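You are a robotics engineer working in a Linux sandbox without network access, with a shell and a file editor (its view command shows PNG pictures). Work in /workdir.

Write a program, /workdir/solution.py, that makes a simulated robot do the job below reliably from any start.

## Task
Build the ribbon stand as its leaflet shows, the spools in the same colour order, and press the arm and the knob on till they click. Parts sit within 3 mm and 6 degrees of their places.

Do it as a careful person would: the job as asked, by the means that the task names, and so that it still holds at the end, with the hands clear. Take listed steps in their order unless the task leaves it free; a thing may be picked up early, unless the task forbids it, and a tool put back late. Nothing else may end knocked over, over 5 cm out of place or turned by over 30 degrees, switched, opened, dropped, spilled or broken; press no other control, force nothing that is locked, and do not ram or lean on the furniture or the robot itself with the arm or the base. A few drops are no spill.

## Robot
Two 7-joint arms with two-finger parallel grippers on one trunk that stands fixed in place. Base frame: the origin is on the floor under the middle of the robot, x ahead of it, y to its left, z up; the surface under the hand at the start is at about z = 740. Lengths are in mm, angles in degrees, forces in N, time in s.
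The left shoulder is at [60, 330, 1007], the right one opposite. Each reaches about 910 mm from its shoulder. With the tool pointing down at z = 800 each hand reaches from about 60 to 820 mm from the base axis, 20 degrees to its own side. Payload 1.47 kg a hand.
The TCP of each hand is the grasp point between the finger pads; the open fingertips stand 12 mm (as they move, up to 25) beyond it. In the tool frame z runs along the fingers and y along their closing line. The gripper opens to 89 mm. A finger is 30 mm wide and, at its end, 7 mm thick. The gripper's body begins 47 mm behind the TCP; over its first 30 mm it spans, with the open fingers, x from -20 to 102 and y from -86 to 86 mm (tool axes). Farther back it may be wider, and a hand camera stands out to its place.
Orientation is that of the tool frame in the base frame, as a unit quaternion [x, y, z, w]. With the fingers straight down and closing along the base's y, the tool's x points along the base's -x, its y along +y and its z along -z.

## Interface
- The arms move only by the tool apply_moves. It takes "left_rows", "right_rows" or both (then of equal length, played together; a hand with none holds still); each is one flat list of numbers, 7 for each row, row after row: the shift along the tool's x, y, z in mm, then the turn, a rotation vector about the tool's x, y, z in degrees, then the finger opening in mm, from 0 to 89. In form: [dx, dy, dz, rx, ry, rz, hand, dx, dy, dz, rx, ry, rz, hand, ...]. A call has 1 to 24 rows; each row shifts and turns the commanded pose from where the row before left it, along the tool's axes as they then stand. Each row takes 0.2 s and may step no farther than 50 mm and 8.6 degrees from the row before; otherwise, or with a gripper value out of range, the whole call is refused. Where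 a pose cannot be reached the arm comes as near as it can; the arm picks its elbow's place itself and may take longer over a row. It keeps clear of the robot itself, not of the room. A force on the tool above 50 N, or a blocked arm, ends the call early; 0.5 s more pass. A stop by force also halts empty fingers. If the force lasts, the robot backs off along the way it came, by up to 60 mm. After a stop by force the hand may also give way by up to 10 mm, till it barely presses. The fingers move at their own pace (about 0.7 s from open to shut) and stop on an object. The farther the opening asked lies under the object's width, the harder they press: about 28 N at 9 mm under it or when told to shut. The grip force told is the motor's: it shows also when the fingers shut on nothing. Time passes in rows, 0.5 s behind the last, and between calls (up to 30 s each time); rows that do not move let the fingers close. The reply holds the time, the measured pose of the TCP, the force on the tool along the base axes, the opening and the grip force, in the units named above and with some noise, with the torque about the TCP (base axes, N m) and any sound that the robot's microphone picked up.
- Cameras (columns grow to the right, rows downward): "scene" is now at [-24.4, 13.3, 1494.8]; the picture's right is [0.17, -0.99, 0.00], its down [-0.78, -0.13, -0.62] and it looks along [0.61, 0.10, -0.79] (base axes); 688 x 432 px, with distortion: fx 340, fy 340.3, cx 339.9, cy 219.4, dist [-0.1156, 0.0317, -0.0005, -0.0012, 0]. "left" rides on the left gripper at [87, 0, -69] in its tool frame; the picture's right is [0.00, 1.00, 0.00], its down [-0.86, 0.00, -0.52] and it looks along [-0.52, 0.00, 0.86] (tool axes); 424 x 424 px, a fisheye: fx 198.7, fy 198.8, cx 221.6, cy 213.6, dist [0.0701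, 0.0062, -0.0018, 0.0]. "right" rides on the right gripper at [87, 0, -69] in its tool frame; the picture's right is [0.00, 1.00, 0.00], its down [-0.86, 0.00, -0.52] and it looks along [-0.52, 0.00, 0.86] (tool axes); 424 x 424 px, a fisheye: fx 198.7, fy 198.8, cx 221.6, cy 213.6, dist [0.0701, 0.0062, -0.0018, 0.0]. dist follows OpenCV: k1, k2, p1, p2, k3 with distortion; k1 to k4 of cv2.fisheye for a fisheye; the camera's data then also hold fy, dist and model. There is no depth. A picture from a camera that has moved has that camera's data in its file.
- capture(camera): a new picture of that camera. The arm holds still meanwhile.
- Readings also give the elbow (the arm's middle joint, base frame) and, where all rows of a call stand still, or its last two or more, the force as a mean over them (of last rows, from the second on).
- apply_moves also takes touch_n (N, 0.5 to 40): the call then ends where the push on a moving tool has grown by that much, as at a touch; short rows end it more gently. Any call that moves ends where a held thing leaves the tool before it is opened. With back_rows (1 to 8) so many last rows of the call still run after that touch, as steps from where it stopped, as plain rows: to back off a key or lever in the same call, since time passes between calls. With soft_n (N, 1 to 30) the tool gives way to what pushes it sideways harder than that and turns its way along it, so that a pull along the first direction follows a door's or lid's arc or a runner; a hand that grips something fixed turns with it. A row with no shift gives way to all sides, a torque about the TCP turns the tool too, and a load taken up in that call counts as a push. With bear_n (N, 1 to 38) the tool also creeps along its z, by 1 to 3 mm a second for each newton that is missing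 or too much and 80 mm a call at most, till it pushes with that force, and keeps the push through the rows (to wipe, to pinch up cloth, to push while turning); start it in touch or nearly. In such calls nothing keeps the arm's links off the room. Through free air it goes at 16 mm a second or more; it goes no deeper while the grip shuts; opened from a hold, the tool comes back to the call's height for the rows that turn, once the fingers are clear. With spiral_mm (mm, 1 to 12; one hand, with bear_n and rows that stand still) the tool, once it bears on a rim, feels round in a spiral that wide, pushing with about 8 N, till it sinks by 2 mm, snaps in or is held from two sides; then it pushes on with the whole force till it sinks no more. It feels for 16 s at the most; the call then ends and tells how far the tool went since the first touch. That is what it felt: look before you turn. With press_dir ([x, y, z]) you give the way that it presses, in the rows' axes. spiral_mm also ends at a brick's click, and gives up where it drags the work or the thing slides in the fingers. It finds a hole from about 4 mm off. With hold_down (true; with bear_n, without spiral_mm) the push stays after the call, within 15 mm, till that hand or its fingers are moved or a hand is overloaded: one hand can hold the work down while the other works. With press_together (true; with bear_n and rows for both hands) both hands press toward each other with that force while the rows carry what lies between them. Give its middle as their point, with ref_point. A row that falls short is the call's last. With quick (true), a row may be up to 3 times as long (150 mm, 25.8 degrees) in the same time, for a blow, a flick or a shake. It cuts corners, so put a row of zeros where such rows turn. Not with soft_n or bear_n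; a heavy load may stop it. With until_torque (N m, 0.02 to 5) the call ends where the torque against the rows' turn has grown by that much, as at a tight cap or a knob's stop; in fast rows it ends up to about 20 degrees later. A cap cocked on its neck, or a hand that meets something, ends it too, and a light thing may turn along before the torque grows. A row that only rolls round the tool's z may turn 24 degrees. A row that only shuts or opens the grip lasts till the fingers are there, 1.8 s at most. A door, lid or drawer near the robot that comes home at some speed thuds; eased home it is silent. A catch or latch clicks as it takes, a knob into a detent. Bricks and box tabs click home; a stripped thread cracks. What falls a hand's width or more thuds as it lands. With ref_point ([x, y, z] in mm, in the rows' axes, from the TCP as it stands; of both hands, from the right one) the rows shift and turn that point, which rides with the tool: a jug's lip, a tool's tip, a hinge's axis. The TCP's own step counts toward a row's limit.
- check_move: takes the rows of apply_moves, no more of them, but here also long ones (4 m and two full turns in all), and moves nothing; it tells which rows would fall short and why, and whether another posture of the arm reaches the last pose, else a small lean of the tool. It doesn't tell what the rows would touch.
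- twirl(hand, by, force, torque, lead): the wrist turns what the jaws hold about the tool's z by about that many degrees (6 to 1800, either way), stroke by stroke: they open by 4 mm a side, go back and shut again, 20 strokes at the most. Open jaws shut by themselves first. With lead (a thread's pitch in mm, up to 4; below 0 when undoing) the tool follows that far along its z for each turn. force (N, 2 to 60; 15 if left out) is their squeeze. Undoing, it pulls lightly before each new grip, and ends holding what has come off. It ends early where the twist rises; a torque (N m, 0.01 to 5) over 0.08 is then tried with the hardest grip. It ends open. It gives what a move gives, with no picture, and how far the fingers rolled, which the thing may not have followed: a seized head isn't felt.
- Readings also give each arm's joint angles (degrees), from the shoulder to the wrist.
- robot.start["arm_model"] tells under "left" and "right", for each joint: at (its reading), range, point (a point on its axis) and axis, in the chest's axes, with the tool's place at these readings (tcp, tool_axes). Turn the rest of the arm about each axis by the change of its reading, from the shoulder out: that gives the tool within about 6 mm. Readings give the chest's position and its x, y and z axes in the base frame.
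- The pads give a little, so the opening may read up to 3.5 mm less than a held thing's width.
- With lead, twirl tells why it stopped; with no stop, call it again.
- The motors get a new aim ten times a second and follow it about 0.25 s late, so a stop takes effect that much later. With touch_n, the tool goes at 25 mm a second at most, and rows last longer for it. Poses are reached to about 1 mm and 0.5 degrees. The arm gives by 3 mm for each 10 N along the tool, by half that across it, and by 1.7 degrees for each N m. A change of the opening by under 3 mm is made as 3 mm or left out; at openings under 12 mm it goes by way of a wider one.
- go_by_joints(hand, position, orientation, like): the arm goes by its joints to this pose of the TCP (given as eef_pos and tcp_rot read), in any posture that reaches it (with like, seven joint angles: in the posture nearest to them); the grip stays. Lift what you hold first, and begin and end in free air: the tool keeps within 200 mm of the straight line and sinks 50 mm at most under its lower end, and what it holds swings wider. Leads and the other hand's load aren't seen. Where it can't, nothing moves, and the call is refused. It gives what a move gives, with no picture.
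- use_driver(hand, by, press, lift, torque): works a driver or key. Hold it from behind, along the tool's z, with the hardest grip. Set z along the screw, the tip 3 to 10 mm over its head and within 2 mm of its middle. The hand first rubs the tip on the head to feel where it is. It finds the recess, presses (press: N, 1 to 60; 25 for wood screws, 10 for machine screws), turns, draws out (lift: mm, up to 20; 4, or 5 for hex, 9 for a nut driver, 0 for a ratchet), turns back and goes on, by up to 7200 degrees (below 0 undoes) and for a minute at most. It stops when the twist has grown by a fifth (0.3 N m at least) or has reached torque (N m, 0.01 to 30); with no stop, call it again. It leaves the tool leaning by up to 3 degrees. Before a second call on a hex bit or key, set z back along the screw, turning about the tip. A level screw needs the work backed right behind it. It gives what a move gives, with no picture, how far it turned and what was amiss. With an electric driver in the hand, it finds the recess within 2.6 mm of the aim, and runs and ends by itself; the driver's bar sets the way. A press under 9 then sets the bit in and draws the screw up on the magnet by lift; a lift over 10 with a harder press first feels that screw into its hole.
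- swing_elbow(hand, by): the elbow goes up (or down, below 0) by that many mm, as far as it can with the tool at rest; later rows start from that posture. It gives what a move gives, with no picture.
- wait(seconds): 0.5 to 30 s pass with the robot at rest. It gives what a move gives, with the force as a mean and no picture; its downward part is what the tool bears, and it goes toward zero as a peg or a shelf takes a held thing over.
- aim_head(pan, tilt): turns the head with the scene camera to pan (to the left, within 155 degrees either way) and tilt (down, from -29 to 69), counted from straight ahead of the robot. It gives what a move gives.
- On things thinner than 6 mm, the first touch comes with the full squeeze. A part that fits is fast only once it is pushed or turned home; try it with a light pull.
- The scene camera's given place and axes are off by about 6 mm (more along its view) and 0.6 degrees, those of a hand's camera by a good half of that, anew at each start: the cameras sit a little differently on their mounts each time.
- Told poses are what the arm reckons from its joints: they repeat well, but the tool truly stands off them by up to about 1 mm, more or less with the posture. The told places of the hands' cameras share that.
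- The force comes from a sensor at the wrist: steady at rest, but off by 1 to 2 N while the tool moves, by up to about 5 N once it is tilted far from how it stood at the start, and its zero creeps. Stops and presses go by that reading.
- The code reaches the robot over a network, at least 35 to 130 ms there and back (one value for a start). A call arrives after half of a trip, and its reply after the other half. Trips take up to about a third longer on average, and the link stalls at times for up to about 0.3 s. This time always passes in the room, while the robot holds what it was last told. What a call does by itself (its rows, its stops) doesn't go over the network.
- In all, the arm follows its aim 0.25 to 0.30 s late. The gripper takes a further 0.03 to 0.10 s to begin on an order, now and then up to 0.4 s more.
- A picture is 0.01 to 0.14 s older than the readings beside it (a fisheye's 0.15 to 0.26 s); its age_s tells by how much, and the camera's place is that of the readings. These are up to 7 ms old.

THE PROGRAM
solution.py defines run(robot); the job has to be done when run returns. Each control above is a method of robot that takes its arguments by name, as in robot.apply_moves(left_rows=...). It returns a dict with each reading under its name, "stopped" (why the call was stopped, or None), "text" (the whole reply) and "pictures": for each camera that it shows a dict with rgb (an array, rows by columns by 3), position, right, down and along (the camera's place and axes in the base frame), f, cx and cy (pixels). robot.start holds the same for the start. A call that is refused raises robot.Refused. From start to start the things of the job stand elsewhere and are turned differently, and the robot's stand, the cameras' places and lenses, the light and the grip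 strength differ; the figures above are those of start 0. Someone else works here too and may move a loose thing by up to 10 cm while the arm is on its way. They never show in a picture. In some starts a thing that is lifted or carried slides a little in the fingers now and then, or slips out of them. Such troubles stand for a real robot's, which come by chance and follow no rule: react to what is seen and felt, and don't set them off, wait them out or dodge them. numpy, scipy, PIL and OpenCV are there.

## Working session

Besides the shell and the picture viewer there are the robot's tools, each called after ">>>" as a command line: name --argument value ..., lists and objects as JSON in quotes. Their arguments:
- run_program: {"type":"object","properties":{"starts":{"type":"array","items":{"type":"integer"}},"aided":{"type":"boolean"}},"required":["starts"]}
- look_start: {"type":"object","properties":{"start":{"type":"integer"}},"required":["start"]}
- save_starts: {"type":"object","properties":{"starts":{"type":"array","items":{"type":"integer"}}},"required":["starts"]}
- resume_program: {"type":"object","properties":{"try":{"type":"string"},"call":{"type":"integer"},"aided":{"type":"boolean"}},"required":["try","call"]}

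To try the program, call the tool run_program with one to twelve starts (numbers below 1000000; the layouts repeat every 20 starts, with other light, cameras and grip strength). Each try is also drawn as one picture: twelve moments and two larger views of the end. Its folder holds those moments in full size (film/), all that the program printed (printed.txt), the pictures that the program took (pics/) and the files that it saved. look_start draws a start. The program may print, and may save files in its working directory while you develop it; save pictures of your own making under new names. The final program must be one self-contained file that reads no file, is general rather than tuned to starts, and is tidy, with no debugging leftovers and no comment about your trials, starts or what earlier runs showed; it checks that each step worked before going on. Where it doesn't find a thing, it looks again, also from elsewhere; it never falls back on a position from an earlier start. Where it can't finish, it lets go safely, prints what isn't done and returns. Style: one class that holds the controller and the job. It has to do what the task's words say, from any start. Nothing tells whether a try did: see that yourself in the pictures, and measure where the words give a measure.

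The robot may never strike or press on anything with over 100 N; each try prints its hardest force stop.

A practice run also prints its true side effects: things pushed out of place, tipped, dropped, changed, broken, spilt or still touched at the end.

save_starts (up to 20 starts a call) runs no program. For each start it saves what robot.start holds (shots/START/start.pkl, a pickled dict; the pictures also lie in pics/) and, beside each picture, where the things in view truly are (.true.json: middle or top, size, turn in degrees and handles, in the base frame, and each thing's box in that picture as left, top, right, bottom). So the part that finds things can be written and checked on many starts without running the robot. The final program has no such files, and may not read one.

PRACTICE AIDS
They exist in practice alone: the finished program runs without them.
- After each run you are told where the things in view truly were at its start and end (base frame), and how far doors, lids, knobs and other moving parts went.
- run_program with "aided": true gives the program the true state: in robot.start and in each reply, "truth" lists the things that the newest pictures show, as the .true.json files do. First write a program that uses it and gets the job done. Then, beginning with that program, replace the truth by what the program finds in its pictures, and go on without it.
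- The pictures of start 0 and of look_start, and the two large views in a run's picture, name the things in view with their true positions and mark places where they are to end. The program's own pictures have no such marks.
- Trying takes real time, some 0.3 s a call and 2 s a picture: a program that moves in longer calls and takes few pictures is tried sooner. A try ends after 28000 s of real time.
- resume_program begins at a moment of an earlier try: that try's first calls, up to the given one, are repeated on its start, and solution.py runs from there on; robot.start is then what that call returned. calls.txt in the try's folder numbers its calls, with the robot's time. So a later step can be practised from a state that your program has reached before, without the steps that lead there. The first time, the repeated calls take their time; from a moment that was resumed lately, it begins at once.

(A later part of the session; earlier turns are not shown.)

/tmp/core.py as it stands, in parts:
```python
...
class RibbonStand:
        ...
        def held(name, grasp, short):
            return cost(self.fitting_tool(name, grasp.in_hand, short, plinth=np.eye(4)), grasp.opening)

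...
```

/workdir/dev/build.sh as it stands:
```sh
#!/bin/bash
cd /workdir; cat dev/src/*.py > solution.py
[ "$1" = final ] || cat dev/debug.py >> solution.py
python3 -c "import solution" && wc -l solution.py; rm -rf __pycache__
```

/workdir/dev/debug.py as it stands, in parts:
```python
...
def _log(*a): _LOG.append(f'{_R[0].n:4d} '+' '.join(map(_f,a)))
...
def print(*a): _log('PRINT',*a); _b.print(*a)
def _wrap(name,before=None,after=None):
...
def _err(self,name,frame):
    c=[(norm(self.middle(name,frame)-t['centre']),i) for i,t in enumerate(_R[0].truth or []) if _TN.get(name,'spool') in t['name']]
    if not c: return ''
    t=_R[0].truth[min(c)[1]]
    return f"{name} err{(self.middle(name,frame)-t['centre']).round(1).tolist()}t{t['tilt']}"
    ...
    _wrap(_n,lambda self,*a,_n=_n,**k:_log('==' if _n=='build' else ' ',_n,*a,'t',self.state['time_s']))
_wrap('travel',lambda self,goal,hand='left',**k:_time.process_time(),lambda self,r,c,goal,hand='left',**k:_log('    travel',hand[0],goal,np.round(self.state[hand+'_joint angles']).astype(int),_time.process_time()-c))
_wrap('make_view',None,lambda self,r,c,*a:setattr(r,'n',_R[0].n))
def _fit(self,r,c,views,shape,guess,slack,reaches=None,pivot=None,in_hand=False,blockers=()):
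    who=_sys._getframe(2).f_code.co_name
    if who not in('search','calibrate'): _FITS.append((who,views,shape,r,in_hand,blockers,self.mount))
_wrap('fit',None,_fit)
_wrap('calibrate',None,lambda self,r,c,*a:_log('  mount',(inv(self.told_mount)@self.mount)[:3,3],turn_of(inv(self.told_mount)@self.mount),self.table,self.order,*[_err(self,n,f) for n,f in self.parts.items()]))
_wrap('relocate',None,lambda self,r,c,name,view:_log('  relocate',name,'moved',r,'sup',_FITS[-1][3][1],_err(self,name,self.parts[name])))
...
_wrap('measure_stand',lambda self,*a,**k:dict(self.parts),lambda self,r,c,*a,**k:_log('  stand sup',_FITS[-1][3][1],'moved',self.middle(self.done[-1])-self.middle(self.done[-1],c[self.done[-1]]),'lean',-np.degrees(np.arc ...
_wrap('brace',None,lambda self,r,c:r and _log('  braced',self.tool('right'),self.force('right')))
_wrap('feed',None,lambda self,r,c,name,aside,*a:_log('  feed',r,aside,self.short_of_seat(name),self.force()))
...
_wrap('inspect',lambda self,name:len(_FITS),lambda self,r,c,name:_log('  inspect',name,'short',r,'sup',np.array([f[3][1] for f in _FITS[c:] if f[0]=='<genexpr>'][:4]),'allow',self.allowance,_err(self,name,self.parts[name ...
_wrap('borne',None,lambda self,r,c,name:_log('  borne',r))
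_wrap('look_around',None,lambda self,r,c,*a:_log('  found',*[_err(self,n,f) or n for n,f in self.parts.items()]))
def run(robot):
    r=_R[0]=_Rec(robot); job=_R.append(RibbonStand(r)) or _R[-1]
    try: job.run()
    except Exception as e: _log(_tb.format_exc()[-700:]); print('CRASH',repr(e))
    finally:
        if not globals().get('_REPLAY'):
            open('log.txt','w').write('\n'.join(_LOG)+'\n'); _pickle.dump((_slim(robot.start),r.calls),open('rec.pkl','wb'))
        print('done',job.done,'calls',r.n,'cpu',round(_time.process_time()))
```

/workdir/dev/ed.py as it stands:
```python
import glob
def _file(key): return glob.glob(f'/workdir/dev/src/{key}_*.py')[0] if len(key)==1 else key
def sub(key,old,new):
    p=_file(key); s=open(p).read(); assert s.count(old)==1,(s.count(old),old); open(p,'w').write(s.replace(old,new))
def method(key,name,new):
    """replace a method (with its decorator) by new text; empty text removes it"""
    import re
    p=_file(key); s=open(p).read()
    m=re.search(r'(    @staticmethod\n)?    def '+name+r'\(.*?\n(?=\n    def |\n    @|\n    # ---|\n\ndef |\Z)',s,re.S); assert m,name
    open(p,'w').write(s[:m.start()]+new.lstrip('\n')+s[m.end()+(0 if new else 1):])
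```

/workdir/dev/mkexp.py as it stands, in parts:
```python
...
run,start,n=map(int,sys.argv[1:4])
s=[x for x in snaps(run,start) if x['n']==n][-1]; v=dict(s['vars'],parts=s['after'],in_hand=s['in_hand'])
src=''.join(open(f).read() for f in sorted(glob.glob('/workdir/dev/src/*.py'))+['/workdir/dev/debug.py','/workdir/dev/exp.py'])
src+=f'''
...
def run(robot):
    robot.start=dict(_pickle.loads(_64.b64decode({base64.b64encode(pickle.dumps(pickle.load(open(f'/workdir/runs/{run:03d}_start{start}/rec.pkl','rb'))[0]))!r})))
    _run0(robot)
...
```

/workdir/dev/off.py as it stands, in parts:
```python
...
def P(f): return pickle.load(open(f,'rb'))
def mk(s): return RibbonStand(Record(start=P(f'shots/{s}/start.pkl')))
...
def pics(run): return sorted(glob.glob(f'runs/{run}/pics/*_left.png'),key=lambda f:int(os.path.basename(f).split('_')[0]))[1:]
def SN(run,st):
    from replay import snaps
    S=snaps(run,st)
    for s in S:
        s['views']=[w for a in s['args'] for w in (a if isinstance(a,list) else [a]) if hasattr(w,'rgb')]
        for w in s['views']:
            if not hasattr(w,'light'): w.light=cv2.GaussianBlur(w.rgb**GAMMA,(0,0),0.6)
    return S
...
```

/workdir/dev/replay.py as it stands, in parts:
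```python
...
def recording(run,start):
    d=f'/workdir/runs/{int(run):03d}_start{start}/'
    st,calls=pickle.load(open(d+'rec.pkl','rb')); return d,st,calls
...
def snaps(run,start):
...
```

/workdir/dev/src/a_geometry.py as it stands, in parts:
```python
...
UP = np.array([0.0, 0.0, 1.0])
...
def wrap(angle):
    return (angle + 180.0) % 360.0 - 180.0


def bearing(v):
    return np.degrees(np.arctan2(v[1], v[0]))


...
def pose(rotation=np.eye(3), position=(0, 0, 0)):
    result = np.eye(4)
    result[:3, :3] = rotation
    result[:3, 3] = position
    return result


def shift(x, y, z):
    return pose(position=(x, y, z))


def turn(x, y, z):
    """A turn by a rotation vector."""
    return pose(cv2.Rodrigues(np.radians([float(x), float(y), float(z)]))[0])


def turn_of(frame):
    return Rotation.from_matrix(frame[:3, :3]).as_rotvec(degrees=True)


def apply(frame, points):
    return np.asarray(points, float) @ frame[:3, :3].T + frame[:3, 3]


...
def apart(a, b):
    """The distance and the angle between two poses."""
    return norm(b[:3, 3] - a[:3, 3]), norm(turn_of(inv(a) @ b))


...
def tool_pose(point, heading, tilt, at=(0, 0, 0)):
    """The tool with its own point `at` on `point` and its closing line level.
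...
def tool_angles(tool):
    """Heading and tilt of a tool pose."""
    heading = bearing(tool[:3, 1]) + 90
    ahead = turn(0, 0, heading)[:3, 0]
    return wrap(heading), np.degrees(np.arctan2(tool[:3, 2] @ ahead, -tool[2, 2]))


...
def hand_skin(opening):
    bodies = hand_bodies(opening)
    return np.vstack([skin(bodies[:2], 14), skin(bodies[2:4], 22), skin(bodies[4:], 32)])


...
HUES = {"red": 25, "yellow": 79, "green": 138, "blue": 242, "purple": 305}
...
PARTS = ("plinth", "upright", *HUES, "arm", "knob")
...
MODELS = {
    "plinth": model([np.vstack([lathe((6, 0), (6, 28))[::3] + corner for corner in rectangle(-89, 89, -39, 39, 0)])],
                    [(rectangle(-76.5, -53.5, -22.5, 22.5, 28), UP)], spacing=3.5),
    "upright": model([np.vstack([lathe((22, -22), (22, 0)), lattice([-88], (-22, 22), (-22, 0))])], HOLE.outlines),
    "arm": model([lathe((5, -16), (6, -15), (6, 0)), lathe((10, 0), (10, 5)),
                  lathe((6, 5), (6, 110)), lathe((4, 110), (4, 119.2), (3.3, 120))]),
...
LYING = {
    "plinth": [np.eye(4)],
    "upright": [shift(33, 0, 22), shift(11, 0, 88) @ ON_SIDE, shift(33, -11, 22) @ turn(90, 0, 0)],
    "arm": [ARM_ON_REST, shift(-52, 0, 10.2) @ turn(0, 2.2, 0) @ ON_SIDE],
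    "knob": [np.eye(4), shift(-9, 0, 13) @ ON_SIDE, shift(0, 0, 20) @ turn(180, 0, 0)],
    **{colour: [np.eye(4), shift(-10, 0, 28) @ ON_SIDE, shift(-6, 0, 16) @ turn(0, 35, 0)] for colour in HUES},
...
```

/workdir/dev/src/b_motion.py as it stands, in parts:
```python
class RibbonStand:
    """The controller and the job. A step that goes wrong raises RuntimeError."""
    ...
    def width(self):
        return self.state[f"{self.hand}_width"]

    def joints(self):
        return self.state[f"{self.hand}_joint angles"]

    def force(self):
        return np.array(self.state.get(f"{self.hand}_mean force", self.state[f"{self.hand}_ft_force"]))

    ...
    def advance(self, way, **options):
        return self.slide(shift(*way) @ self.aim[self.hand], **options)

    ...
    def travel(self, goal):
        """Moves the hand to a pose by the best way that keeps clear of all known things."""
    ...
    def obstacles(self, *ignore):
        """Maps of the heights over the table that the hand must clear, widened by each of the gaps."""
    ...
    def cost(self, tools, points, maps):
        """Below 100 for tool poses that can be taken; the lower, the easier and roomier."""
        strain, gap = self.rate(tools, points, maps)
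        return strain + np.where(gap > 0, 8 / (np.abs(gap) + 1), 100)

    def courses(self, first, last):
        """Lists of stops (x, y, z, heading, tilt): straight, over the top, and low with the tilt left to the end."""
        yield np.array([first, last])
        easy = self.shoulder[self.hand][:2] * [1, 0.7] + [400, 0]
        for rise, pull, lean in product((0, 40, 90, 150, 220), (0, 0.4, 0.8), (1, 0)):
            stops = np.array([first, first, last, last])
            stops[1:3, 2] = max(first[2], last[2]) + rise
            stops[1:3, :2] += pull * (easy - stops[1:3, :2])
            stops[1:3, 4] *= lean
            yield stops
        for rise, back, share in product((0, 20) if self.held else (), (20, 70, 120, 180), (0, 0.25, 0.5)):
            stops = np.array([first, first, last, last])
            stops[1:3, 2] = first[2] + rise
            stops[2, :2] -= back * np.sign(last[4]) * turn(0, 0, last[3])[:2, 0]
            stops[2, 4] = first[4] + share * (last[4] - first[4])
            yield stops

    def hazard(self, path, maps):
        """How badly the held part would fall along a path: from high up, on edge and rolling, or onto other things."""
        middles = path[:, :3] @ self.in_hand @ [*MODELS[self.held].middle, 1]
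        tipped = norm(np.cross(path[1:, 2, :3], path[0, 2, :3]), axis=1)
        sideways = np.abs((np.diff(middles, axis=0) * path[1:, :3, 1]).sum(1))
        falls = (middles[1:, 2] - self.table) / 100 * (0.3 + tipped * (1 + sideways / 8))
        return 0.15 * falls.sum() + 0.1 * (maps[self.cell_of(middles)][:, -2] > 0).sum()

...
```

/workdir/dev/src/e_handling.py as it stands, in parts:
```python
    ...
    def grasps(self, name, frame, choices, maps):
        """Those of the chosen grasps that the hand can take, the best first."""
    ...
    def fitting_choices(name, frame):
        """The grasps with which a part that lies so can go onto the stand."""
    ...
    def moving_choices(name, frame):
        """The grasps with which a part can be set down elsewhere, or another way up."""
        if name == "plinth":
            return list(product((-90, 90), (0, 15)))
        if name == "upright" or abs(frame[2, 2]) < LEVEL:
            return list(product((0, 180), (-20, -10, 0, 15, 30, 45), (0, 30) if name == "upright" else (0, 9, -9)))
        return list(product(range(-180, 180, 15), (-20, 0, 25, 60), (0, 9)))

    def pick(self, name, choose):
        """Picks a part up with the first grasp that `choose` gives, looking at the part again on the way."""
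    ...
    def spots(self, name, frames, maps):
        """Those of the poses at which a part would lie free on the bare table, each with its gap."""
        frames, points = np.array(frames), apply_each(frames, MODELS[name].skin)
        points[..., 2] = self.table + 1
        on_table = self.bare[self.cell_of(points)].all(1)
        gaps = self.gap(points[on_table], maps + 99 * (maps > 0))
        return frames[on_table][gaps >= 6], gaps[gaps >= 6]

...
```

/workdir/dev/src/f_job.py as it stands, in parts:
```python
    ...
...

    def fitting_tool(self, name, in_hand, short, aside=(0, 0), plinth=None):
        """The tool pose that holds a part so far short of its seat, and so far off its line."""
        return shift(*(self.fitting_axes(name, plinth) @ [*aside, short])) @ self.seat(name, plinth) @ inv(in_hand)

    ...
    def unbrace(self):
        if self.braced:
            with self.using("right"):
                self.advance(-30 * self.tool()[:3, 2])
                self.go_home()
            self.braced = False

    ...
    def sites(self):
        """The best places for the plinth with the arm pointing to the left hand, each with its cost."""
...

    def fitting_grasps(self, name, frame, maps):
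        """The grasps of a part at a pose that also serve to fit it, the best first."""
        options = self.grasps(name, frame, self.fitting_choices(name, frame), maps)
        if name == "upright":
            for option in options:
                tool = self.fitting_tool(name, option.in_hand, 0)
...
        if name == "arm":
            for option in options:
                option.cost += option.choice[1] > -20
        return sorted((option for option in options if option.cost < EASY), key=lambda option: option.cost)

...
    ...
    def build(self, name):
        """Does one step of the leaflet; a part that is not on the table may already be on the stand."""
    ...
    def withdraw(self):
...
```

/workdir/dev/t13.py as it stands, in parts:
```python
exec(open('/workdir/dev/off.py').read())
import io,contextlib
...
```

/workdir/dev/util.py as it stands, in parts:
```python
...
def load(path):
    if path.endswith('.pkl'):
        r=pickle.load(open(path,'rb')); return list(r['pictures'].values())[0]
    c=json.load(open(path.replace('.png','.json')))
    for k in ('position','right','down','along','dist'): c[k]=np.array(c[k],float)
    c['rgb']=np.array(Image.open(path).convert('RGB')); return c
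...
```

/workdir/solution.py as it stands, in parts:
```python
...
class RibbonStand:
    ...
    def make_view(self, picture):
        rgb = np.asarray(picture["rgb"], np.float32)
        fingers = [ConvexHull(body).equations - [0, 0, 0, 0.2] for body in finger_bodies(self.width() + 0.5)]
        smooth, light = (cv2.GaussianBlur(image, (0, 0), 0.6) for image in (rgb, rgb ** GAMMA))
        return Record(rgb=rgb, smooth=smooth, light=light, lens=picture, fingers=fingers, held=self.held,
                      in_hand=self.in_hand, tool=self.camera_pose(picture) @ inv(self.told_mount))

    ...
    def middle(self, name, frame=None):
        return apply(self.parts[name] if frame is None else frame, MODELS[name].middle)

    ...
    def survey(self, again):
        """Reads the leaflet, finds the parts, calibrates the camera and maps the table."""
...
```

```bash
            raise RuntimeError("the stand is not where it was")
''','''            frame, _ = self.fit(views, self.assembly(top), seat, (0.4, 0.4, 0.3, 0.4, 0.4, 0.5), (6, 4, 3, 2, 2),
                                apply(seat, (-78, 0, -11)), blockers=[*hidden, *self.blockers(top)])
            self.carry(top, frame)
''')
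method('f','site_costs','''
    def site_costs(self, plinths):
        """How easily both hands can build on a plinth at each of these poses."""
        maps, plinths = self.obstacles("plinth", "upright"), np.asarray(plinths)
        spool = self.grasp("red", shift(0, 0, self.table), 0, 49)
        arm = self.grasp("arm", shift(0, 0, self.table) @ ARM_ON_REST, 0, -20)
        upright = self.grasp("upright", shift(0, 0, self.table + 22), 0, -15, 30)
        moments = [(self.order[0], spool, 0), (self.order[0], spool, 140), ("arm", arm, 0), ("upright", upright, 0)]
        fitting = sum(self.cost(plinths @ self.fitting_tool(name, grasp.in_hand, short, plinth=np.eye(4)),
                                hand_skin(grasp.opening), maps) for name, grasp, short in moments)
        with self.using("right"):
            return fitting + self.cost(plinths @ shift(-30, 0, 0) @ self.brace_tool(np.eye(4)),
                                       hand_skin(BRACE_OPENING), maps)
''')
sub('f','''Places for the plinth with the arm pointing to the left hand, each with its cost.''','''The best places for the plinth with the arm pointing to the left hand, each with its cost.''')
sub('f','self.obstacles(ignore=["plinth"]))','self.obstacles("plinth"))')
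sub('f','''        return zip(self.site_costs(frames) + 20 / gaps + norm(frames[:, :3, 3] - here[:3, 3], axis=1) / 400, frames)
''','''        costs = self.site_costs(frames) + 20 / gaps + norm(frames[:, :3, 3] - here[:3, 3], axis=1) / 400
        return [(costs[k], frames[k]) for k in np.argsort(costs)[:80]]
''')
sub('f','''            best = min((cost for cost, _ in self.sites()), default=99)
            if self.site_costs([self.parts["plinth"]])[0] < min(best + 0.5, 99):
                return
            self.move_part("plinth", self.sites)''','''            sites = self.sites()
            if self.site_costs([self.parts["plinth"]])[0] < min([99, *(cost + 0.5 for cost, _ in sites)]):
                return
            self.move_part("plinth", sites)''')
sub('f','self.cost([tool], self.hand_points(option.opening), maps)','self.cost([tool], hand_skin(option.opening), maps)')
method('f','fetch','''
    def better_places(self, name):
        """Poses from which a part can be fitted, or at least be turned further, each with its cost."""
        middle, maps, found = self.middle(name), self.obstacles(name), []
        for lying in LYING[name][name == "arm":2]:
            offsets = lattice(range(-240, 241, 30), range(-240, 241, 30), [self.table]) + middle * [1, 1, 0]
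            turned = [turn(0, 0, spin) @ lying for spin in range(0, 360, 20)]
            frames, gaps = self.spots(name, [shift(*offset) @ frame for offset in offsets for frame in turned], maps)
            costs = norm(frames[:, :3] @ [*MODELS[name].middle, 1] - middle, axis=1) / 150 + 15 / gaps
            nearest = np.argsort(costs)[:900:3]
            for k in nearest:
                costs[k] += min([option.cost for option in self.fitting_grasps(name, frames[k], maps)], default=20)
            found += [(costs[k], frames[k]) for k in sorted(nearest, key=costs.item)[:60]]
        flips = [shift(0, 0, 20) @ turn(0, 180, 0)] * (name in HUES)
        return found + [(cost, frame @ flip) for flip in flips for cost, frame in found]

    def fetch(self, name):
        """Picks a part up for fitting; one that lies badly for that is first set down anew."""
        def choose():
            return self.fitting_grasps(name, self.parts[name], self.obstacles(name, "rest" * (name == "arm")))

        if not choose():
            self.unbrace()
        for _ in range(3):
            if choose():
                break
            self.move_part(name, self.better_places(name))
        self.pick(name, choose)
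        self.advance(UP * 20, step=12.0)
''')
sub('f','''    def line_up(self, name, aside):''','''    def line_up(self, name, aside, again):''')
sub('f','''short + 24, (rise, 0)) for rise in (90, 45)]''','''short + 34, (rise, 0))
                          for rise in ((90, 48) if again else [48])]''')
sub('f','''        for aside in np.array(TRIALS, float):
            if self.line_up(name, aside) and''','''        for trial, aside in enumerate(np.array(TRIALS, float)):
            if self.line_up(name, aside, trial > 0) and''')
sub('f','''        self.slide(brace, "right", step=2.0)
''','''        with self.using("right"):
            self.slide(brace, step=2.0)
''')
method('f','borne','')
method('f','fit_clicking','''
    def fit_clicking(self, name):
        """Puts the arm or the knob on and presses it as hard as the grip safely allows."""
        self.clicked = False
        next(self.engagements(name, self.stroke(name) - 5))
        self.press(GRIP_PUSH)
        self.let_go(UP * 40 if name == "arm" else self.seat(name)[:3, 2] * 45)
''')
method('f','push_home','''
    def push_home(self, name, short):
        """Presses on the arm's collar or on the knob's dome with the sides of the fingertips."""
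        self.brace()
        axis = self.seat(name)[:3, 2]
        face = apply(self.seat(name), UP * ((COLLAR if name == "arm" else KNOB) + max(short, 3) + 4))
        tool = tool_pose(face, bearing(axis), 0, (-15, 0, fingertip(0) - 12))
        self.grip(30.0)
        self.travel(shift(*(10 * axis + 40 * UP)) @ tool)
        if self.slide(tool, touch_n=5.0):
            self.settle(tool)
            self.grip(0.0)
            self.press(FIRM_PUSH)
            self.grip(30.0)
        self.slide(shift(*(10 * axis + 40 * UP)) @ tool)
        if not self.clicked:
            raise RuntimeError(f"the {name} did not click")
''')
method('f','look_around','''
    def look_around(self, attempt):
        """Finds the stand and the loose parts again from above."""
        if self.done == ["plinth"]:
            self.done = []
        views = [self.look(place) for place in self.lookouts(attempt - 1)]
        loose = [name for name in PARTS if name not in self.done]
        before = {name: self.parts.pop(name) for name in loose if name in self.parts}
        if self.done:
            guesses = self.guesses("plinth", views, LYING["plinth"], self.middle("plinth"), 150)
            self.carry(self.done, self.best_fit("plinth", views, [self.parts["plinth"], *guesses], least=-1))
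        for name, guess in before.items():
            frame = self.best_fit(name, views, [guess], least=0.55)
            if frame is not None and name != self.steps[len(self.done)]:
                self.note(name, frame)
        for name in loose:
            if name not in self.parts:
                self.recover(name, views)
        if "plinth" not in self.parts:
            raise RuntimeError("the plinth is not in sight")
        if "upright" in loose and "upright" in self.parts:
            self.find_hole()
''')
method('f','withdraw','''
    def withdraw(self):
        """Puts back what is held, and takes both hands clear of the work."""
        self.take_in(self.robot.wait(seconds=0.5), SIDES)
        self.unbrace()
        if self.held:
            with self.using(self.holder):
                self.advance(UP * 25, touch_n=8.0)
                self.set_down(self.picked_at)
        for hand in ("right", "left"):
            with self.using(hand):
                self.go_home()
                self.grip(89.0)
''')
sub('f','''            if name in self.parts:
                self.fetch(name)''','''            if name in self.parts and not self.in_line(name):
                self.fetch(name)''')
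sub('f','''    def fitting_tool(self''','''    def in_line(self, name):
        """Whether a part was last seen on its way onto the stand."""
        short = np.clip(self.short_of_seat(name, self.parts[name]), 0, self.stroke(name))
        return norm(self.middle(name) - self.middle(name, self.fitting_tool(name, np.eye(4), short))) < 24

    def fitting_tool(self''')
E
```

```text
Traceback (most recent call last):
  File "<stdin>", line 22, in <module>
  File "/workdir/dev/ed.py", line 4, in sub
    p=_file(key); s=open(p).read(); assert s.count(old)==1,(s.count(old),old); open(p,'w').write(s.replace(old,new))
                                           ^^^^^^^^^^^^^^^
AssertionError: (0, 'PARKED = tool_pose((380, -400, 1050), 100, 0)\n')
```

```bash
cd /workdir && grep -n "contextmanager\|PARKED\|HOMES\|^HOLE\|^PARTS\|^LEVEL\|TUMBLED\|ATTEMPTS\|GRIP_PUSH," dev/src/a_geometry.py; sed -n '/^LYING/,$p' dev/src/a_geometry.py | tail -22 | cut -c1-100; diff <(tail -12 dev/src_023/a_geometry.py) <(tail -12 dev/src/a_geometry.py)
```

```text
7:from contextlib import contextmanager
219:PARTS = ("plinth", "upright", *HUES, "arm", "knob")
220:HOLE = model([], [(ring(6.3, 0), UP)])
248:LEVEL = 0.99
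259:ON_TABLE, TUMBLED = (5, 5, 0.1, 0.1, 0.1, 5), (5, 5, 6, 15, 15, 5)
    "arm": [ARM_ON_REST, shift(-52, 0, 10.2) @ turn(0, 2.2, 0) @ ON_SIDE],
    "knob": [np.eye(4), shift(-9, 0, 13) @ ON_SIDE, shift(0, 0, 20) @ turn(180, 0, 0)],
    **{colour: [np.eye(4), shift(-10, 0, 28) @ ON_SIDE, shift(-6, 0, 16) @ turn(0, 35, 0)] for colou
}
LEVEL = 0.99
# Points at which a part shows its colour, with its range of hue, least saturation and highest log b
PATCHES = {
    "plinth": (lattice(range(-35, 85, 15), (-25, 0, 25), [22]), (0, 360), 0.0, -0.05),
    "upright": (lattice(range(-58, -15, 8), (-10, 0, 10), [-8]), (30, 95), 0.1, 0.5),
    "arm": (lattice([0], [0], range(10, 105, 5)), (30, 95), 0.1, 0.5),
    "knob": (np.vstack([ring(3, 10, 6), ring(7, 10, 12)]), (-20, 85), 0.1, -0.3),
    **{colour: (ring(22, 17, 24), HUE_LIMITS[k:k + 2], 0.1, 0.5) for k, colour in enumerate(HUES)},
}
GRIP_POINTS = {"plinth": (-85.75, 0, 23), "upright": (-36, 0, -11), "arm": (0, 0, 56), "knob": (0, 0
               **{colour: (0, 0, 10) for colour in HUES}}
ON_TABLE, TUMBLED = (5, 5, 0.1, 0.1, 0.1, 5), (5, 5, 6, 15, 15, 5)

# The leaflet's frame lies on its foot line under the "from above" panel, x toward its back.
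LEAFLET_LEAN, LEAFLET_LEFT, LEAFLET_TOP = 27.0, 338.0, 268.0
PANEL_ON_LEAFLET = turn(0, LEAFLET_LEAN, 0) @ pose([[0, 0, -1], [-1, 0, 0], [0, 1, 0]], (0, 0, 48))
STRIPES = -27.8 + 14.8 * np.arange(5)
PANEL = model([], [(rectangle(-68, 68, -33, 33, 0), UP), (rectangle(-35, 39, -20, 20, 0), UP)])
6c6
< ON_TABLE = (5, 5, 0.1, 0.1, 0.1, 5)
---
> ON_TABLE, TUMBLED = (5, 5, 0.1, 0.1, 0.1, 5), (5, 5, 6, 15, 15, 5)
```

```bash
cd /workdir && cat >> dev/src/a_geometry.py <<'E'

E
head -14 dev/src_023/b_motion.py | cut -c1-60; tail -5 dev/src/a_geometry.py | cut -c1-60; cat >> dev/src/a_geometry.py <<'E'
# The map of heights: its corner, cell size and cell count, and the gaps that it tells apart.
MAP_CORNER, MAP_CELL, MAP_SIZE = np.array([60.0, -630.0]), 3.0, (320, 480)
GAPS = (3, 6, 12, 18, 30)
CLUTTER_HEIGHT, CHAIR_HEIGHT = 66.0, 185.0

SIDES = {"left": 1, "right": -1}
LOOKOUTS = [tool_pose(point, 0, 25) for point in ((440, 370, 1030), (440, 170, 1030), (420, 0, 1030))]
HOMES = {"left": LOOKOUTS[0], "right": tool_pose((380, -400, 1050), 100, 0)}
HOVER, BRACE_OPENING = 70.0, 18.0
EASY = 4.5
BLOCKED, GRIP_PUSH, FIRM_PUSH = 8.0, 12.0, 43.0
TRIALS = [(0, 0), (0, 0), (-1.5, 0), (1.5, 0), (0, 1.5), (0, -1.5), (-3, 0), (3, 0)]
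ATTEMPTS = 16
E
python3 - <<'E'
import sys; sys.path.insert(0,'dev')
from ed import *
method('f','in_line','')
sub('f',' and not self.in_line(name)','')
D='/workdir/dev/debug.py'
sub(D,"""_wrap('travel',lambda self,goal,hand='left',**k:_time.process_time(),lambda self,r,c,goal,hand='left',**k:_log('    travel',hand[0],goal,np.round(self.state[hand+'_joint angles']).astype(int),_time.process_time()-c))""",
"""_wrap('travel',lambda self,goal:_time.process_time(),lambda self,r,c,goal:_log('    travel',self.hand[0],goal,np.round(self.joints()).astype(int),_time.process_time()-c))""")
sub(D,"setattr(r,'n',_R[0].n))","vars(r).update(n=_R[0].n,k=sum(c[0]=='capture' for c in _R[0].calls)-1,w=self.width()))")
sub(D,"if who not in('search','calibrate'): _FITS.append((who,views,shape,r,in_hand,blockers,self.mount))","if who not in('best_fit','calibrate'): _FITS.append((who,None,None,r))")
sub(D,"(inv(self.told_mount)@self.mount)[:3,3],turn_of(inv(self.told_mount)@self.mount)","(inv(self.told_mount[self.hand])@self.mount[self.hand])[:3,3],turn_of(inv(self.told_mount[self.hand])@self.mount[self.hand])")
s=open(D).read().replace("self.force('right')","self.state['right_ft_force']").replace("_wrap('borne',None,lambda self,r,c,name:_log('  borne',r))\n","""_wrap('find_hole',None,lambda self,r,c:_log('  hole',_FITS[-1][3][1],self.parts['upright'][:3,2],_err(self,'upright',self.parts['upright'])))
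_wrap('recover',lambda *a:_time.process_time(),lambda self,r,c,name,v:_log('  recovered',*((self.middle(name),self.parts[name][2,:3],_err(self,name,self.parts[name])) if name in self.parts else ['nothing']),'cpu',_time.process_time()-c))
import copy as _copy
_SNAPS=[]
def _pack(a):
    if isinstance(a,Record) and hasattr(a,'rgb'): return dict(view=a.k,w=a.w,hand=a.hand,held=a.held,in_hand=a.in_hand)
    return [_pack(x) for x in a] if isinstance(a,list) else a
def _snap(n):
    def f(self,*a):
        _SNAPS.append(dict(what=n,n=_R[0].n,args=_pack(list(a)),truth=_R[0].truth,vars={x:_copy.copy(y) if x not in('surroundings','bare') else y for x,y in vars(self).items() if x not in('robot','cells','state')})); return _SNAPS[-1]
    return f
for _n in ('measure_stand','measure_held','relocate','calibrate','recover','map_table','read_leaflet','build','withdraw','look_around'):
    _wrap(_n,_snap(_n),lambda self,r,c,*a:c.update(result=r,after=dict(self.parts),in_hand=self.in_hand,mount=dict(self.mount)))
""").replace("open('rec.pkl','wb'))","open('rec.pkl','wb')); _pickle.dump(_SNAPS,open('snaps.pkl','wb'))")
open(D,'w').write(s)
s=open('dev/off.py').read(); a=s.index('def SN'); b=s.index('def use')
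s=s[:a]+'''def SN(run,st,what=None):
    d=f'runs/{run:03d}_start{st}/'; S=P(d+'snaps.pkl'); v=mk(st%20); cache={}
    caps=[(k['camera'],r) for n,k,r in P(d+'rec.pkl')[1] if n=='capture']
    files=sorted(glob.glob(d+'pics/*_left.png')+glob.glob(d+'pics/*_right.png'),key=lambda f:int(os.path.basename(f).split('_')[0]))[-len(caps):]
    def un(a):
        if isinstance(a,dict) and 'view' in a:
            k=a['view']
            if k not in cache:
                v.state=caps[k][1]; v.hand,v.held,v.in_hand=a['hand'],a['held'],a['in_hand']
                cache[k]=v.make_view(dict(caps[k][1]['pictures'][v.hand],rgb=cv2.imread(files[k])[...,::-1])); cache[k].file=files[k]; cache[k].truth=caps[k][1].get('truth')
            return cache[k]
        return [un(x) for x in a] if isinstance(a,list) else a
    S=[s for s in S if what is None or s['what'] in what]
    for s in S:
        v.told_mount=s['vars']['told_mount']; s['args']=un(s['args'])
        s['views']=[w for a in s['args'] for w in (a if isinstance(a,list) else [a]) if hasattr(w,'rgb')]
    return S
'''+s[b:]
open('dev/off.py','w').write(s)
s=open('dev/mkexp.py').read()
s=s.replace("s=[x for x in snaps(run,start) if x['n']==n][-1]; v=dict(s['vars'],parts=s['after'],in_hand=s['in_hand'])","s=[x for x in pickle.load(open(f'/workdir/runs/{run:03d}_start{start}/snaps.pkl','rb')) if x['n']==n][-1]; v=s['vars']; print(s['what'])")
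s=s.replace("pickle.load(open(f'/workdir/runs/{run:03d}_start{start}/rec.pkl','rb'))[0]","pickle.load(open(f'/workdir/runs/{run:03d}_start{start}/rec.pkl','rb'))[0]")
open('dev/mkexp.py','w').write(s)
E
bash dev/build.sh; python3 -m pyflakes solution.py 2>/dev/null | head
cat > dev/t14.py <<'E'
# survey regression on run 023 pictures
exec(open('/workdir/dev/off.py').read())
from replay import recording
TN={'plinth':'stand plinth','upright':'stand upright','arm':'stand arm','knob':'stand knob'}
def views_of(v,run,st):
    d,s0,calls=recording(run,st); caps=[(i+1,r) for i,(n,k,r) in enumerate(calls) if n=='capture']; files=pics(os.path.basename(d[:-1]))[-len(caps):]
    def get(k):
        v.state=caps[k][1]; w=v.make_view(dict(v.state['pictures']['left'],rgb=cv2.imread(files[k])[...,::-1])); w.truth=v.state.get('truth'); w.n=caps[k][0]; return w
    return get,[n for n,_ in caps]
def fresh(run,st):
    return RibbonStand(Record(start=recording(run,st)[1]))
def err(v,name,views):
    return min(norm(v.middle(name)-t['centre']) for w in views for t in w.truth if TN.get(name,'spool') in t['name'])
if __name__=='__main__':
  for run,st in [(23,s) for s in (0,1,4,5,6,7,8,11)]+[(22,2),(16,12)]:
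    v=fresh(run,st); get,_=views_of(v,run,st); W=[get(k) for k in range(6)]; it=iter(W)
    v.look=lambda p=None:next(it); v.travel=lambda g:None; t=time.time(); v.survey(0)
    print(st,[round(float(err(v,n,W)),1) for n in PARTS],round(time.time()-t))
    pickle.dump({k:getattr(v,k) for k in ('table','surroundings','bare','leaflet','parts','order','mount','told_mount')},open(f'dev/surv/{st}.pkl','wb'))
E
python3 dev/t14.py
```

```text
# The map of heights: its corner, cell size and cell count, 
MAP_CORNER, MAP_CELL, MAP_SIZE = np.array([60.0, -630.0]), 3
GAPS = (3, 6, 12, 18, 30)
CLUTTER_HEIGHT, CHAIR_HEIGHT = 66.0, 185.0
PARKED = tool_pose((380, -400, 1050), 100, 0)
LOOKOUTS = [tool_pose(point, 0, 25) for point in ((440, 370,
HOVER, BRACE_OPENING = 70.0, 18.0
EASY = 4.5
BLOCKED, GRIP_PUSH, FIRM_PUSH = 8.0, 20.0, 43.0
TRIALS = [(0, 0), (0, 0), (-1.5, 0), (1.5, 0), (0, 1.5), (0,
ATTEMPTS = 12


LEAFLET_LEAN, LEAFLET_LEFT, LEAFLET_TOP = 27.0, 338.0, 268.0
PANEL_ON_LEAFLET = turn(0, LEAFLET_LEAN, 0) @ pose([[0, 0, -
STRIPES = -27.8 + 14.8 * np.arange(5)
PANEL = model([], [(rectangle(-68, 68, -33, 33, 0), UP), (re

1603 solution.pyTraceback (most recent call last):
  File "/workdir/dev/t14.py", line 16, in <module>
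    v=fresh(run,st); get,_=views_of(v,run,st); W=[get(k) for k in range(6)]; it=iter(W)
                                                  ~~~^^^
  File "/workdir/dev/t14.py", line 8, in get
    v.state=caps[k][1]; w=v.make_view(dict(v.state['pictures']['left'],rgb=cv2.imread(files[k])[...,::-1])); w.truth=v.state.get('truth'); w.n=caps[k][0]; return w
                          ~~~~~~~~~~~^^^^^^^^^^^^^^^^^^^^^^^^^^^^^^^^^^^^^^^^^^^^^^^^^^^^^^^^^^^^^^^^^^^^^^
  File "/tmp/core.py", line 569, in make_view
    fingers = [ConvexHull(body).equations - [0, 0, 0, 0.2] for body in finger_bodies(self.width() + 0.5)]
                                                                                     ~~~~~~~~~~^^
  File "/tmp/core.py", line 330, in width
    return self.state[f"{self.hand}_width"]
           ~~~~~~~~~~^^^^^^^^^^^^^^^^^^^^^^
KeyError: 'left_width'
```

```bash
cd /workdir && python3 - <<'E'
import sys; sys.path.insert(0,'dev')
from ed import *
sub('dev/off.py',"v.state=caps[k][1]; v.hand","v.state={a['hand']+'_width':a['w']}; v.hand")
sub('dev/t14.py',"v.state=caps[k][1]; w=v.make_view(dict(v.state['pictures']","v.state=calls[caps[k][0]-2][2]; w=v.make_view(dict(caps[k][1]['pictures']")
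sub('dev/t14.py',"w.truth=v.state.get","w.truth=caps[k][1].get")
E
python3 dev/t14.py
```

```text
0 [0.8, 0.7, 1.0, 0.4, 0.5, 0.8, 0.6, 0.9, 0.4] 17
1 [0.8, 0.4, 0.9, 0.4, 1.2, 0.5, 0.8, 0.1, 0.8] 17
4 [0.5, 0.4, 0.6, 1.1, 0.7, 0.8, 0.2, 0.9, 0.6] 18
5 [0.4, 0.5, 0.4, 0.5, 1.0, 0.9, 0.9, 0.6, 0.7] 18
6 [1.1, 1.0, 0.6, 0.5, 0.8, 0.8, 0.7, 0.9, 1.3] 17
7 [1.4, 1.7, 0.7, 1.3, 0.9, 0.9, 1.0, 1.6, 1.3] 18
8 [1.6, 0.7, 0.8, 1.0, 1.3, 1.4, 1.0, 2.0, 1.6] 17
11 [1.1, 0.9, 0.3, 0.6, 0.4, 0.4, 0.9, 1.7, 0.9] 18
2 [0.8, 0.8, 0.3, 0.3, 0.3, 0.8, 0.9, 1.8, 0.2] 18
12 [0.9, 0.5, 0.4, 0.8, 1.5, 1.1, 0.4, 1.9, 1.1] 19
```

```bash
cd /workdir && cat > dev/fake.py <<'E'
"""kinematic stand-in: perfect vision, no physics; tests the planning"""
exec(open('/workdir/dev/off.py').read())
class FakeRobot:
    class Refused(Exception): pass
    def __init__(s,start):
        s.start=start; s.st=dict(start); s.T={h:pose(Rotation.from_quat(start[h+'_tcp_rot']).as_matrix(),start[h+'_eef_pos']) for h in SIDES}; s.minw=0; s.n=0
        for h in SIDES: s.st[h+'_joint angles']=[0]*6+[start[h+'_joint angles'][6]]
    def roll(s,h): return tool_angles(s.T[h])[0]-bearing(s.T[h][:3,3]-[60,330*SIDES[h],0])
    def apply_moves(s,**k):
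        s.st=dict(s.st); s.n+=1
        for h in SIDES:
            for r in np.reshape(k.get(h+'_rows',[]),(-1,7)):
                assert norm(r[:3])<50 and norm(r[3:6])<8.6,r
                s.T[h]=s.T[h]@shift(*r[:3])@turn(*r[3:6]); j=s.st[h+'_joint angles'][6]*SIDES[h]
                s.st.update({h+'_eef_pos':s.T[h][:3,3],h+'_tcp_rot':Rotation.from_matrix(s.T[h][:3,:3]).as_quat(),h+'_width':r[6] or s.minw,h+'_joint angles':[0]*6+[SIDES[h]*(j+wrap(s.roll(h)-j))]})
        s.st['stopped']=None; return s.st
    def wait(s,**k): return s.apply_moves()
    def check_move(s,**k): return {}
class Fake(RibbonStand):
    def look(s,p=None):
        if p is not None: s.travel(p)
    def fit(s,v,shape,guess,*a,**k): return guess,1.
    def likeness(s,*a): return 1.
    def calibrate(s,*a): pass
    def grasp(s,*a):
        g=RibbonStand.grasp(s,*a); s.robot.minw=g.width if not s.held else s.robot.minw; return g
    def press(s,limit): s.clicked=limit>20
    def move_part(s,name,t):
        RibbonStand.move_part(s,name,t); s.log.append(f'MOVE{s.holder[0]}:{name[0]}')
    def routes(s,goal):
        R=RibbonStand.routes(s,goal)
        if R and s.held in (*HUES,'knob') and len(R[0])>14 and tool_angles(goal)[1]<-30:
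            p=R[0]; flat=np.argmax([abs(tool_angles(t)[1]-49)>30 for t in p]); d=np.r_[0,np.cumsum(norm(np.diff(p[:,:3,3],axis=0),axis=1))]
            s.log.append(f'{s.held[0]}:{s.hazard(p,s.obstacles()):.1f},{d[flat]:.0f}/{d[-1]:.0f}')
        return R
def world(st):
    v=Fake(FakeRobot(P(f'shots/{st}/start.pkl'))); vars(v).update(P(f'dev/surv/{st}.pkl')); v.log=[]; v.steps=["plinth","upright","arm",*v.order,"knob"]; v.withdraw(); return v
if __name__=='__main__':
    for st in map(int,sys.argv[1:]) if sys.argv[1:] else sorted(int(os.path.basename(f)[:-4]) for f in glob.glob('dev/surv/*.pkl')):
        v=world(st); t=time.time()
        try:
            for n in v.steps: v.build(n)
            v.withdraw()
        except RuntimeError as e: v.log.append('FAIL '+str(e))
        print(st,*v.log,round(time.time()-t),'s',flush=True)
E
python3 dev/fake.py
```

```text
0 MOVEl:p MOVEl:u r:3.2,243/304 y:2.8,80/218 g:13.4,57/401 b:8.6,130/222 p:10.2,189/391 k:6.8,110/310 10 s
1 MOVEl:p r:3.0,250/312 y:2.4,48/178 g:2.5,148/304 b:9.6,138/247 p:2.7,194/264 k:9.2,131/220 8 s
2 MOVEl:p MOVEl:u r:2.3,79/190 y:3.0,239/363 g:9.3,151/296 b:9.4,156/300 p:8.5,185/386 k:2.8,241/331 9 s
4 MOVEr:p r:11.9,185/397 y:10.3,181/378 g:9.8,57/185 b:3.1,198/270 p:3.3,344/406 k:9.5,154/291 9 s
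5 MOVEl:p r:9.4,56/170 y:3.0,283/356 g:2.5,82/223 b:2.8,345/415 p:9.6,197/427 k:3.0,222/293 8 s
6 MOVEl:u r:10.6,193/403 y:3.2,163/292 g:7.8,120/350 b:2.8,277/347 p:2.4,77/198 k:7.4,111/175 10 s
7 MOVEl:p MOVEl:u r:3.5,99/243 y:9.7,159/320 g:3.5,262/386 b:3.4,313/403 p:3.6,357/482 k:7.6,93/117 10 s
8 MOVEr:p r:11.4,194/413 y:3.1,206/277 g:7.4,84/251 b:10.5,191/398 p:3.0,330/400 k:9.8,162/327 9 s
11 MOVEl:p r:2.7,222/312 y:2.9,287/376 g:8.0,182/378 b:9.4,87/255 p:2.7,78/199 k:8.8,137/252 8 s
12 MOVEl:p MOVEl:u r:3.7,325/410 y:11.0,56/269 g:4.0,314/474 b:3.0,272/340 p:13.9,104/432 MOVEl:k k:9.6,216/431 13 s
```

```bash
cd /workdir && cat > dev/t15.py <<'E'
__name__='x'; exec(open('/workdir/dev/fake.py').read())
orig=Fake.routes
def routes(s,goal):
    R=orig(s,goal)
    if R and s.held in (*HUES,'knob') and len(R[0])>14 and tool_angles(goal)[1]<-30 and s.hazard(R[0],s.obstacles())>6:
        m=s.obstacles(); print(s.held,s.aim['left'][:3,3].round(),np.round(tool_angles(s.aim['left'])),'->',goal[:3,3].round(),len(R),'haz',round(s.hazard(R[0],m),1),'min',round(min(s.hazard(p,m) for p in R),1))
    return R
Fake.routes=routes
for st in (1,0):
    v=world(st)
    for n in v.steps: v.build(n)
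E
python3 dev/t15.py
```

```text
blue [322. 220. 802.] [-100.   49.] -> [524. 206. 884.] 30 haz 9.6 min 9.5
knob [384. 126. 804.] [-110.   49.] -> [524. 208. 886.] 30 haz 9.2 min 9.2
green [532. 403. 802.] [-50.  49.] -> [606.  89. 884.] 25 haz 13.4 min 13.4
blue [494. 177. 802.] [-90.  49.] -> [606.  89. 884.] 30 haz 8.6 min 8.6
purple [631. 400. 802.] [-60.  49.] -> [606.  89. 884.] 27 haz 10.2 min 10.2
knob [714. 369. 804.] [-60.  49.] -> [607.  91. 886.] 27 haz 6.8 min 6.8
```

```bash
cd /workdir && python3 - <<'E'
import sys; sys.path.insert(0,'dev')
from ed import *
sub('b','''            stops[2, 4] = first[4] + share''','''            stops[1:3, 4] = first[4] + share''')
sub('b','(0, 0.25, 0.5)):','(0, 0.2, 0.4)):')
method('f','fitting_grasps','''
    def fitting_grasps(self, name, frame, maps):
        """The grasps of a part at a pose that also serve to fit it; first those that are easy and need little turning."""
        options = self.grasps(name, frame, self.fitting_choices(name, frame), maps)
        for option in options:
            tool = self.fitting_tool(name, option.in_hand, 0)
            option.spin = abs(wrap(tool_angles(tool)[0] - tool_angles(option.tool)[0]))
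            if name == "upright":
                option.cost += self.cost([tool], hand_skin(option.opening), maps)[0]
            if name == "arm":
                option.cost += option.choice[1] > -20
        return sorted((option for option in options if option.cost < EASY),
                      key=lambda option: option.cost + option.spin / 100)
''')
E
python3 dev/fake.py
```

```text
0 MOVEl:p MOVEl:u r:3.2,243/304 y:2.8,147/217 g:3.0,285/355 b:2.9,193/284 p:2.9,268/338 k:3.0,224/314 11 s
1 MOVEl:p r:3.0,250/312 y:2.6,0/178 g:2.7,209/279 b:2.8,291/381 p:2.6,192/263 k:3.6,354/511 9 s
2 MOVEl:p MOVEl:u r:2.6,0/166 y:3.0,239/363 g:2.7,194/262 b:2.9,318/407 p:4.5,0/351 k:2.8,228/325 10 s
4 MOVEr:p r:3.4,244/366 y:3.1,182/306 g:3.0,210/301 b:2.9,200/269 p:3.3,344/406 k:2.9,154/245 9 s
5 MOVEl:p r:3.0,38/114 y:3.0,287/349 g:2.6,151/222 b:2.8,345/415 p:3.3,198/363 k:2.8,245/335 9 s
6 MOVEl:u r:3.1,297/358 y:3.5,152/265 g:3.5,279/364 b:2.8,275/344 p:2.6,108/178 k:4.2,0/240 10 s
7 MOVEl:p MOVEl:u r:3.4,168/264 y:3.4,135/253 g:3.5,262/386 b:3.4,313/403 p:3.6,358/482 k:4.2,0/109 10 s
8 MOVEr:p r:3.3,318/379 y:2.9,220/289 g:3.1,120/243 b:3.1,204/330 p:3.0,328/398 k:3.0,186/275 9 s
11 MOVEl:p r:2.7,212/303 y:2.9,287/376 g:8.0,182/378 b:3.3,260/344 p:2.6,132/203 k:3.2,220/303 9 s
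12 MOVEl:p MOVEl:u r:3.7,325/410 y:2.9,175/243 g:3.7,352/473 b:2.9,270/341 p:5.6,17/313 MOVEl:k k:9.6,216/431 14 s
```

```bash
cd /workdir
cat > dev/t16.py <<'E'
__name__='x'; exec(open('/workdir/dev/fake.py').read())
import copy,collections
rng=np.random.default_rng(int(sys.argv[1]))
FL=lambda n:shift(0,0,2*MODELS[n].middle[2])@turn(180,0,0)
cases={'upright':[('down',LYING['upright'][0]@FL('upright')),('side',LYING['upright'][2]),('up',LYING['upright'][0])],'arm':[('table',LYING['arm'][1])],
 'green':[('rim',LYING['red'][1]),('flat',np.eye(4)),('lean',shift(0,0,16.1)@turn(0,35,0)),('plinth',shift(0,0,28))],'knob':[('side',LYING['knob'][1]),('dome',LYING['knob'][2]),('plinth',shift(0,0,28)@LYING['knob'][1])]}
res=collections.defaultdict(list)
for st in map(int,sys.argv[2:]):
    v=world(st)
    for n in v.steps:
        for tag,L in cases.get(n,[]):
            w=copy.deepcopy(v); w.log=[]
            while True:
                a,b=v.middle(n),apply(v.parts['plinth'],(150,0,0)); p=a+(b-a)*rng.random()+rng.normal(0,50,3)
                if tag=='plinth': p=apply(v.parts['plinth'],(rng.uniform(55,85),rng.uniform(-20,20),0))
                T=shift(p[0],p[1],v.table)@turn(0,0,rng.uniform(0,360))@L
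                if tag=='plinth' or len(w.spots(n,[T],w.obstacles(n))[0]): break
            w.parts[n]=T; t=time.time()
            try: w.withdraw(); w.build(n); res[n,tag].append(sum('MOVE' in x for x in w.log))
            except RuntimeError as e: res[n,tag].append('F'); print(st,n,tag,T[:2,3].round(),round(bearing(T[:3,2*(abs(T[2,2])<.9 and n!='upright')])),w.log,e,round(time.time()-t),flush=True)
        v.build(n)
print(dict(res))
E
(python3 dev/t16.py 1 0 1 2 4 5 > /tmp/o1 2>&1 &  python3 dev/t16.py 2 6 7 8 11 12 > /tmp/o2 2>&1; wait); cat /tmp/o1 /tmp/o2 | cut -c1-700
```

```text
0 knob plinth [617.  28.] 135 [] there is no way to move the knob 3
1 upright up [503. 200.] -171 [] there is no way to move the upright 2
1 knob dome [451.  87.] 140 ['MOVEl:k', 'MOVEl:k', 'MOVEl:k'] the knob could not be picked up 9
1 knob plinth [530. 156.] -78 ['MOVEl:k', 'MOVEl:k', 'MOVEl:k'] the knob could not be picked up 8
2 knob plinth [647. 132.] -13 [] there is no way to move the knob 3
4 upright down [615.  20.] 180 [] there is no way to move the upright 2
4 knob plinth [580. -34.] -111 [] there is no way to move the knob 3
5 knob plinth [542.  88.] 35 [] there is no way to move the knob 3
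{('upright', 'down'): [1, 1, 1, 'F', 1], ('upright', 'side'): [1, 1, 1, 1, 1], ('upright', 'up'): [0, 'F', 1, 1, 0], ('arm', 'table'): [0, 1, 0, 0, 0], ('green', 'rim'): [1, 1, 1, 1, 1], ('green', 'flat'): [0, 0, 0, 0, 0], ('green', 'lean'): [1, 1, 1, 1, 1], ('green', 'plinth'): [0, 0, 0, 0, 0], ('knob', 'side'): [1, 2, 1, 1, 1], ('knob', 'dome'): [2, 'F', 2, 2, 2], ('knob', 'plinth'): ['F', 'F', 'F', 'F', 'F']}
6 upright down [534.  97.] -144 [] there is no way to move the upright 2
6 knob plinth [606.  52.] 21 [] there is no way to move the knob 3
7 knob dome [578. 157.] 85 ['MOVEl:k', 'MOVEl:k', 'MOVEl:k'] the knob could not be picked up 9
7 knob plinth [541.  91.] -39 [] there is no way to move the knob 3
8 knob plinth [628.   8.] 60 [] there is no way to move the knob 3
11 knob plinth [656. 117.] -18 [] there is no way to move the knob 3
12 knob plinth [702. 141.] -48 [] there is no way to move the knob 3
{('upright', 'down'): ['F', 1, 1, 1, 1], ('upright', 'side'): [1, 1, 1, 1, 1], ('upright', 'up'): [0, 0, 0, 0, 1], ('arm', 'table'): [1, 0, 0, 1, 0], ('green', 'rim'): [1, 1, 1, 1, 1], ('green', 'flat'): [0, 0, 0, 0, 0], ('green', 'lean'): [1, 1, 1, 1, 1], ('green', 'plinth'): [0, 0, 0, 0, 0], ('knob', 'side'): [1, 2, 1, 1, 1], ('knob', 'dome'): [2, 'F', 2, 2, 2], ('knob', 'plinth'): ['F', 'F', 'F', 'F', 'F']}
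```

```bash
cd /workdir && python3 - <<'E'
import sys; sys.path.insert(0,'dev')
from ed import *
sub('f','''            nearest = np.argsort(costs)[:900:3]
            for k in nearest:
                costs[k] += min([option.cost for option in self.fitting_grasps(name, frames[k], maps)], default=20)
            found += [(costs[k], frames[k]) for k in sorted(nearest, key=costs.item)[:60]]
''','''            for k in np.argsort(costs)[:1250:5]:
                ease = min([option.cost for option in self.fitting_grasps(name, frames[k], maps)], default=20)
                found.append((costs[k] + ease, frames[k]))
''')
method('f','fetch','''
    def make_room(self, name):
        """Moves away a loose neighbour that alone keeps the fingers off a part."""
        def free(*ignore):
            frame = self.parts[name]
            return self.grasps(name, frame, self.moving_choices(name, frame), self.obstacles(name, "rest", *ignore))

        loose = [other for other in PARTS[::-1] if other in self.parts and other != name
                 and (other not in self.done or self.done == [other])]
        other = None if free() else next(filter(free, loose), None)
        if other:
            self.move_part(other, self.sites() if other == "plinth" else self.better_places(other))

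    def fetch(self, name):
        """Picks a part up for fitting; one that lies badly for that is first set down anew."""
        def choose():
            return self.fitting_grasps(name, self.parts[name], self.obstacles(name, "rest" * (name == "arm")))

        if not choose():
            self.unbrace()
            self.make_room(name)
        for _ in range(3):
            if choose():
                break
            self.move_part(name, self.better_places(name))
        self.pick(name, choose)
        self.advance(UP * 20, step=12.0)
''')
E
(python3 dev/t16.py 1 0 1 2 4 5 > /tmp/o1 2>&1 &  python3 dev/t16.py 2 6 7 8 11 12 > /tmp/o2 2>&1; wait); cat /tmp/o1 /tmp/o2 | grep -v "knob plinth" | cut -c1-500; bash dev/build.sh
```

```text
1 knob dome [451.  87.] 140 ['MOVEl:k', 'MOVEl:k', 'MOVEl:k'] the knob could not be picked up 8
{('upright', 'down'): [1, 1, 1, 2, 1], ('upright', 'side'): [1, 1, 1, 1, 1], ('upright', 'up'): [0, 2, 1, 1, 0], ('arm', 'table'): [0, 1, 0, 0, 0], ('green', 'rim'): [1, 1, 1, 1, 1], ('green', 'flat'): [0, 0, 0, 0, 0], ('green', 'lean'): [1, 1, 1, 1, 1], ('green', 'plinth'): [0, 0, 0, 0, 0], ('knob', 'side'): [1, 2, 1, 1, 1], ('knob', 'dome'): [2, 'F', 2, 2, 2], ('knob', 'plinth'): ['F', 3, 'F', 'F', 'F']}
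7 knob dome [578. 157.] 85 ['MOVEl:k', 'MOVEl:k', 'MOVEl:k'] the knob could not be picked up 9
11 knob dome [617. 201.] 5 ['MOVEl:k', 'MOVEl:k', 'MOVEl:k'] the knob could not be picked up 10
{('upright', 'down'): [2, 1, 1, 1, 1], ('upright', 'side'): [1, 1, 1, 1, 1], ('upright', 'up'): [0, 0, 0, 0, 1], ('arm', 'table'): [1, 0, 0, 1, 0], ('green', 'rim'): [1, 1, 1, 1, 1], ('green', 'flat'): [0, 0, 0, 0, 0], ('green', 'lean'): [1, 1, 1, 1, 1], ('green', 'plinth'): [0, 0, 0, 0, 0], ('knob', 'side'): [1, 2, 1, 1, 1], ('knob', 'dome'): [2, 'F', 2, 'F', 2], ('knob', 'plinth'): ['F', 'F', 'F', 'F', 'F']}
1616 solution.py
```

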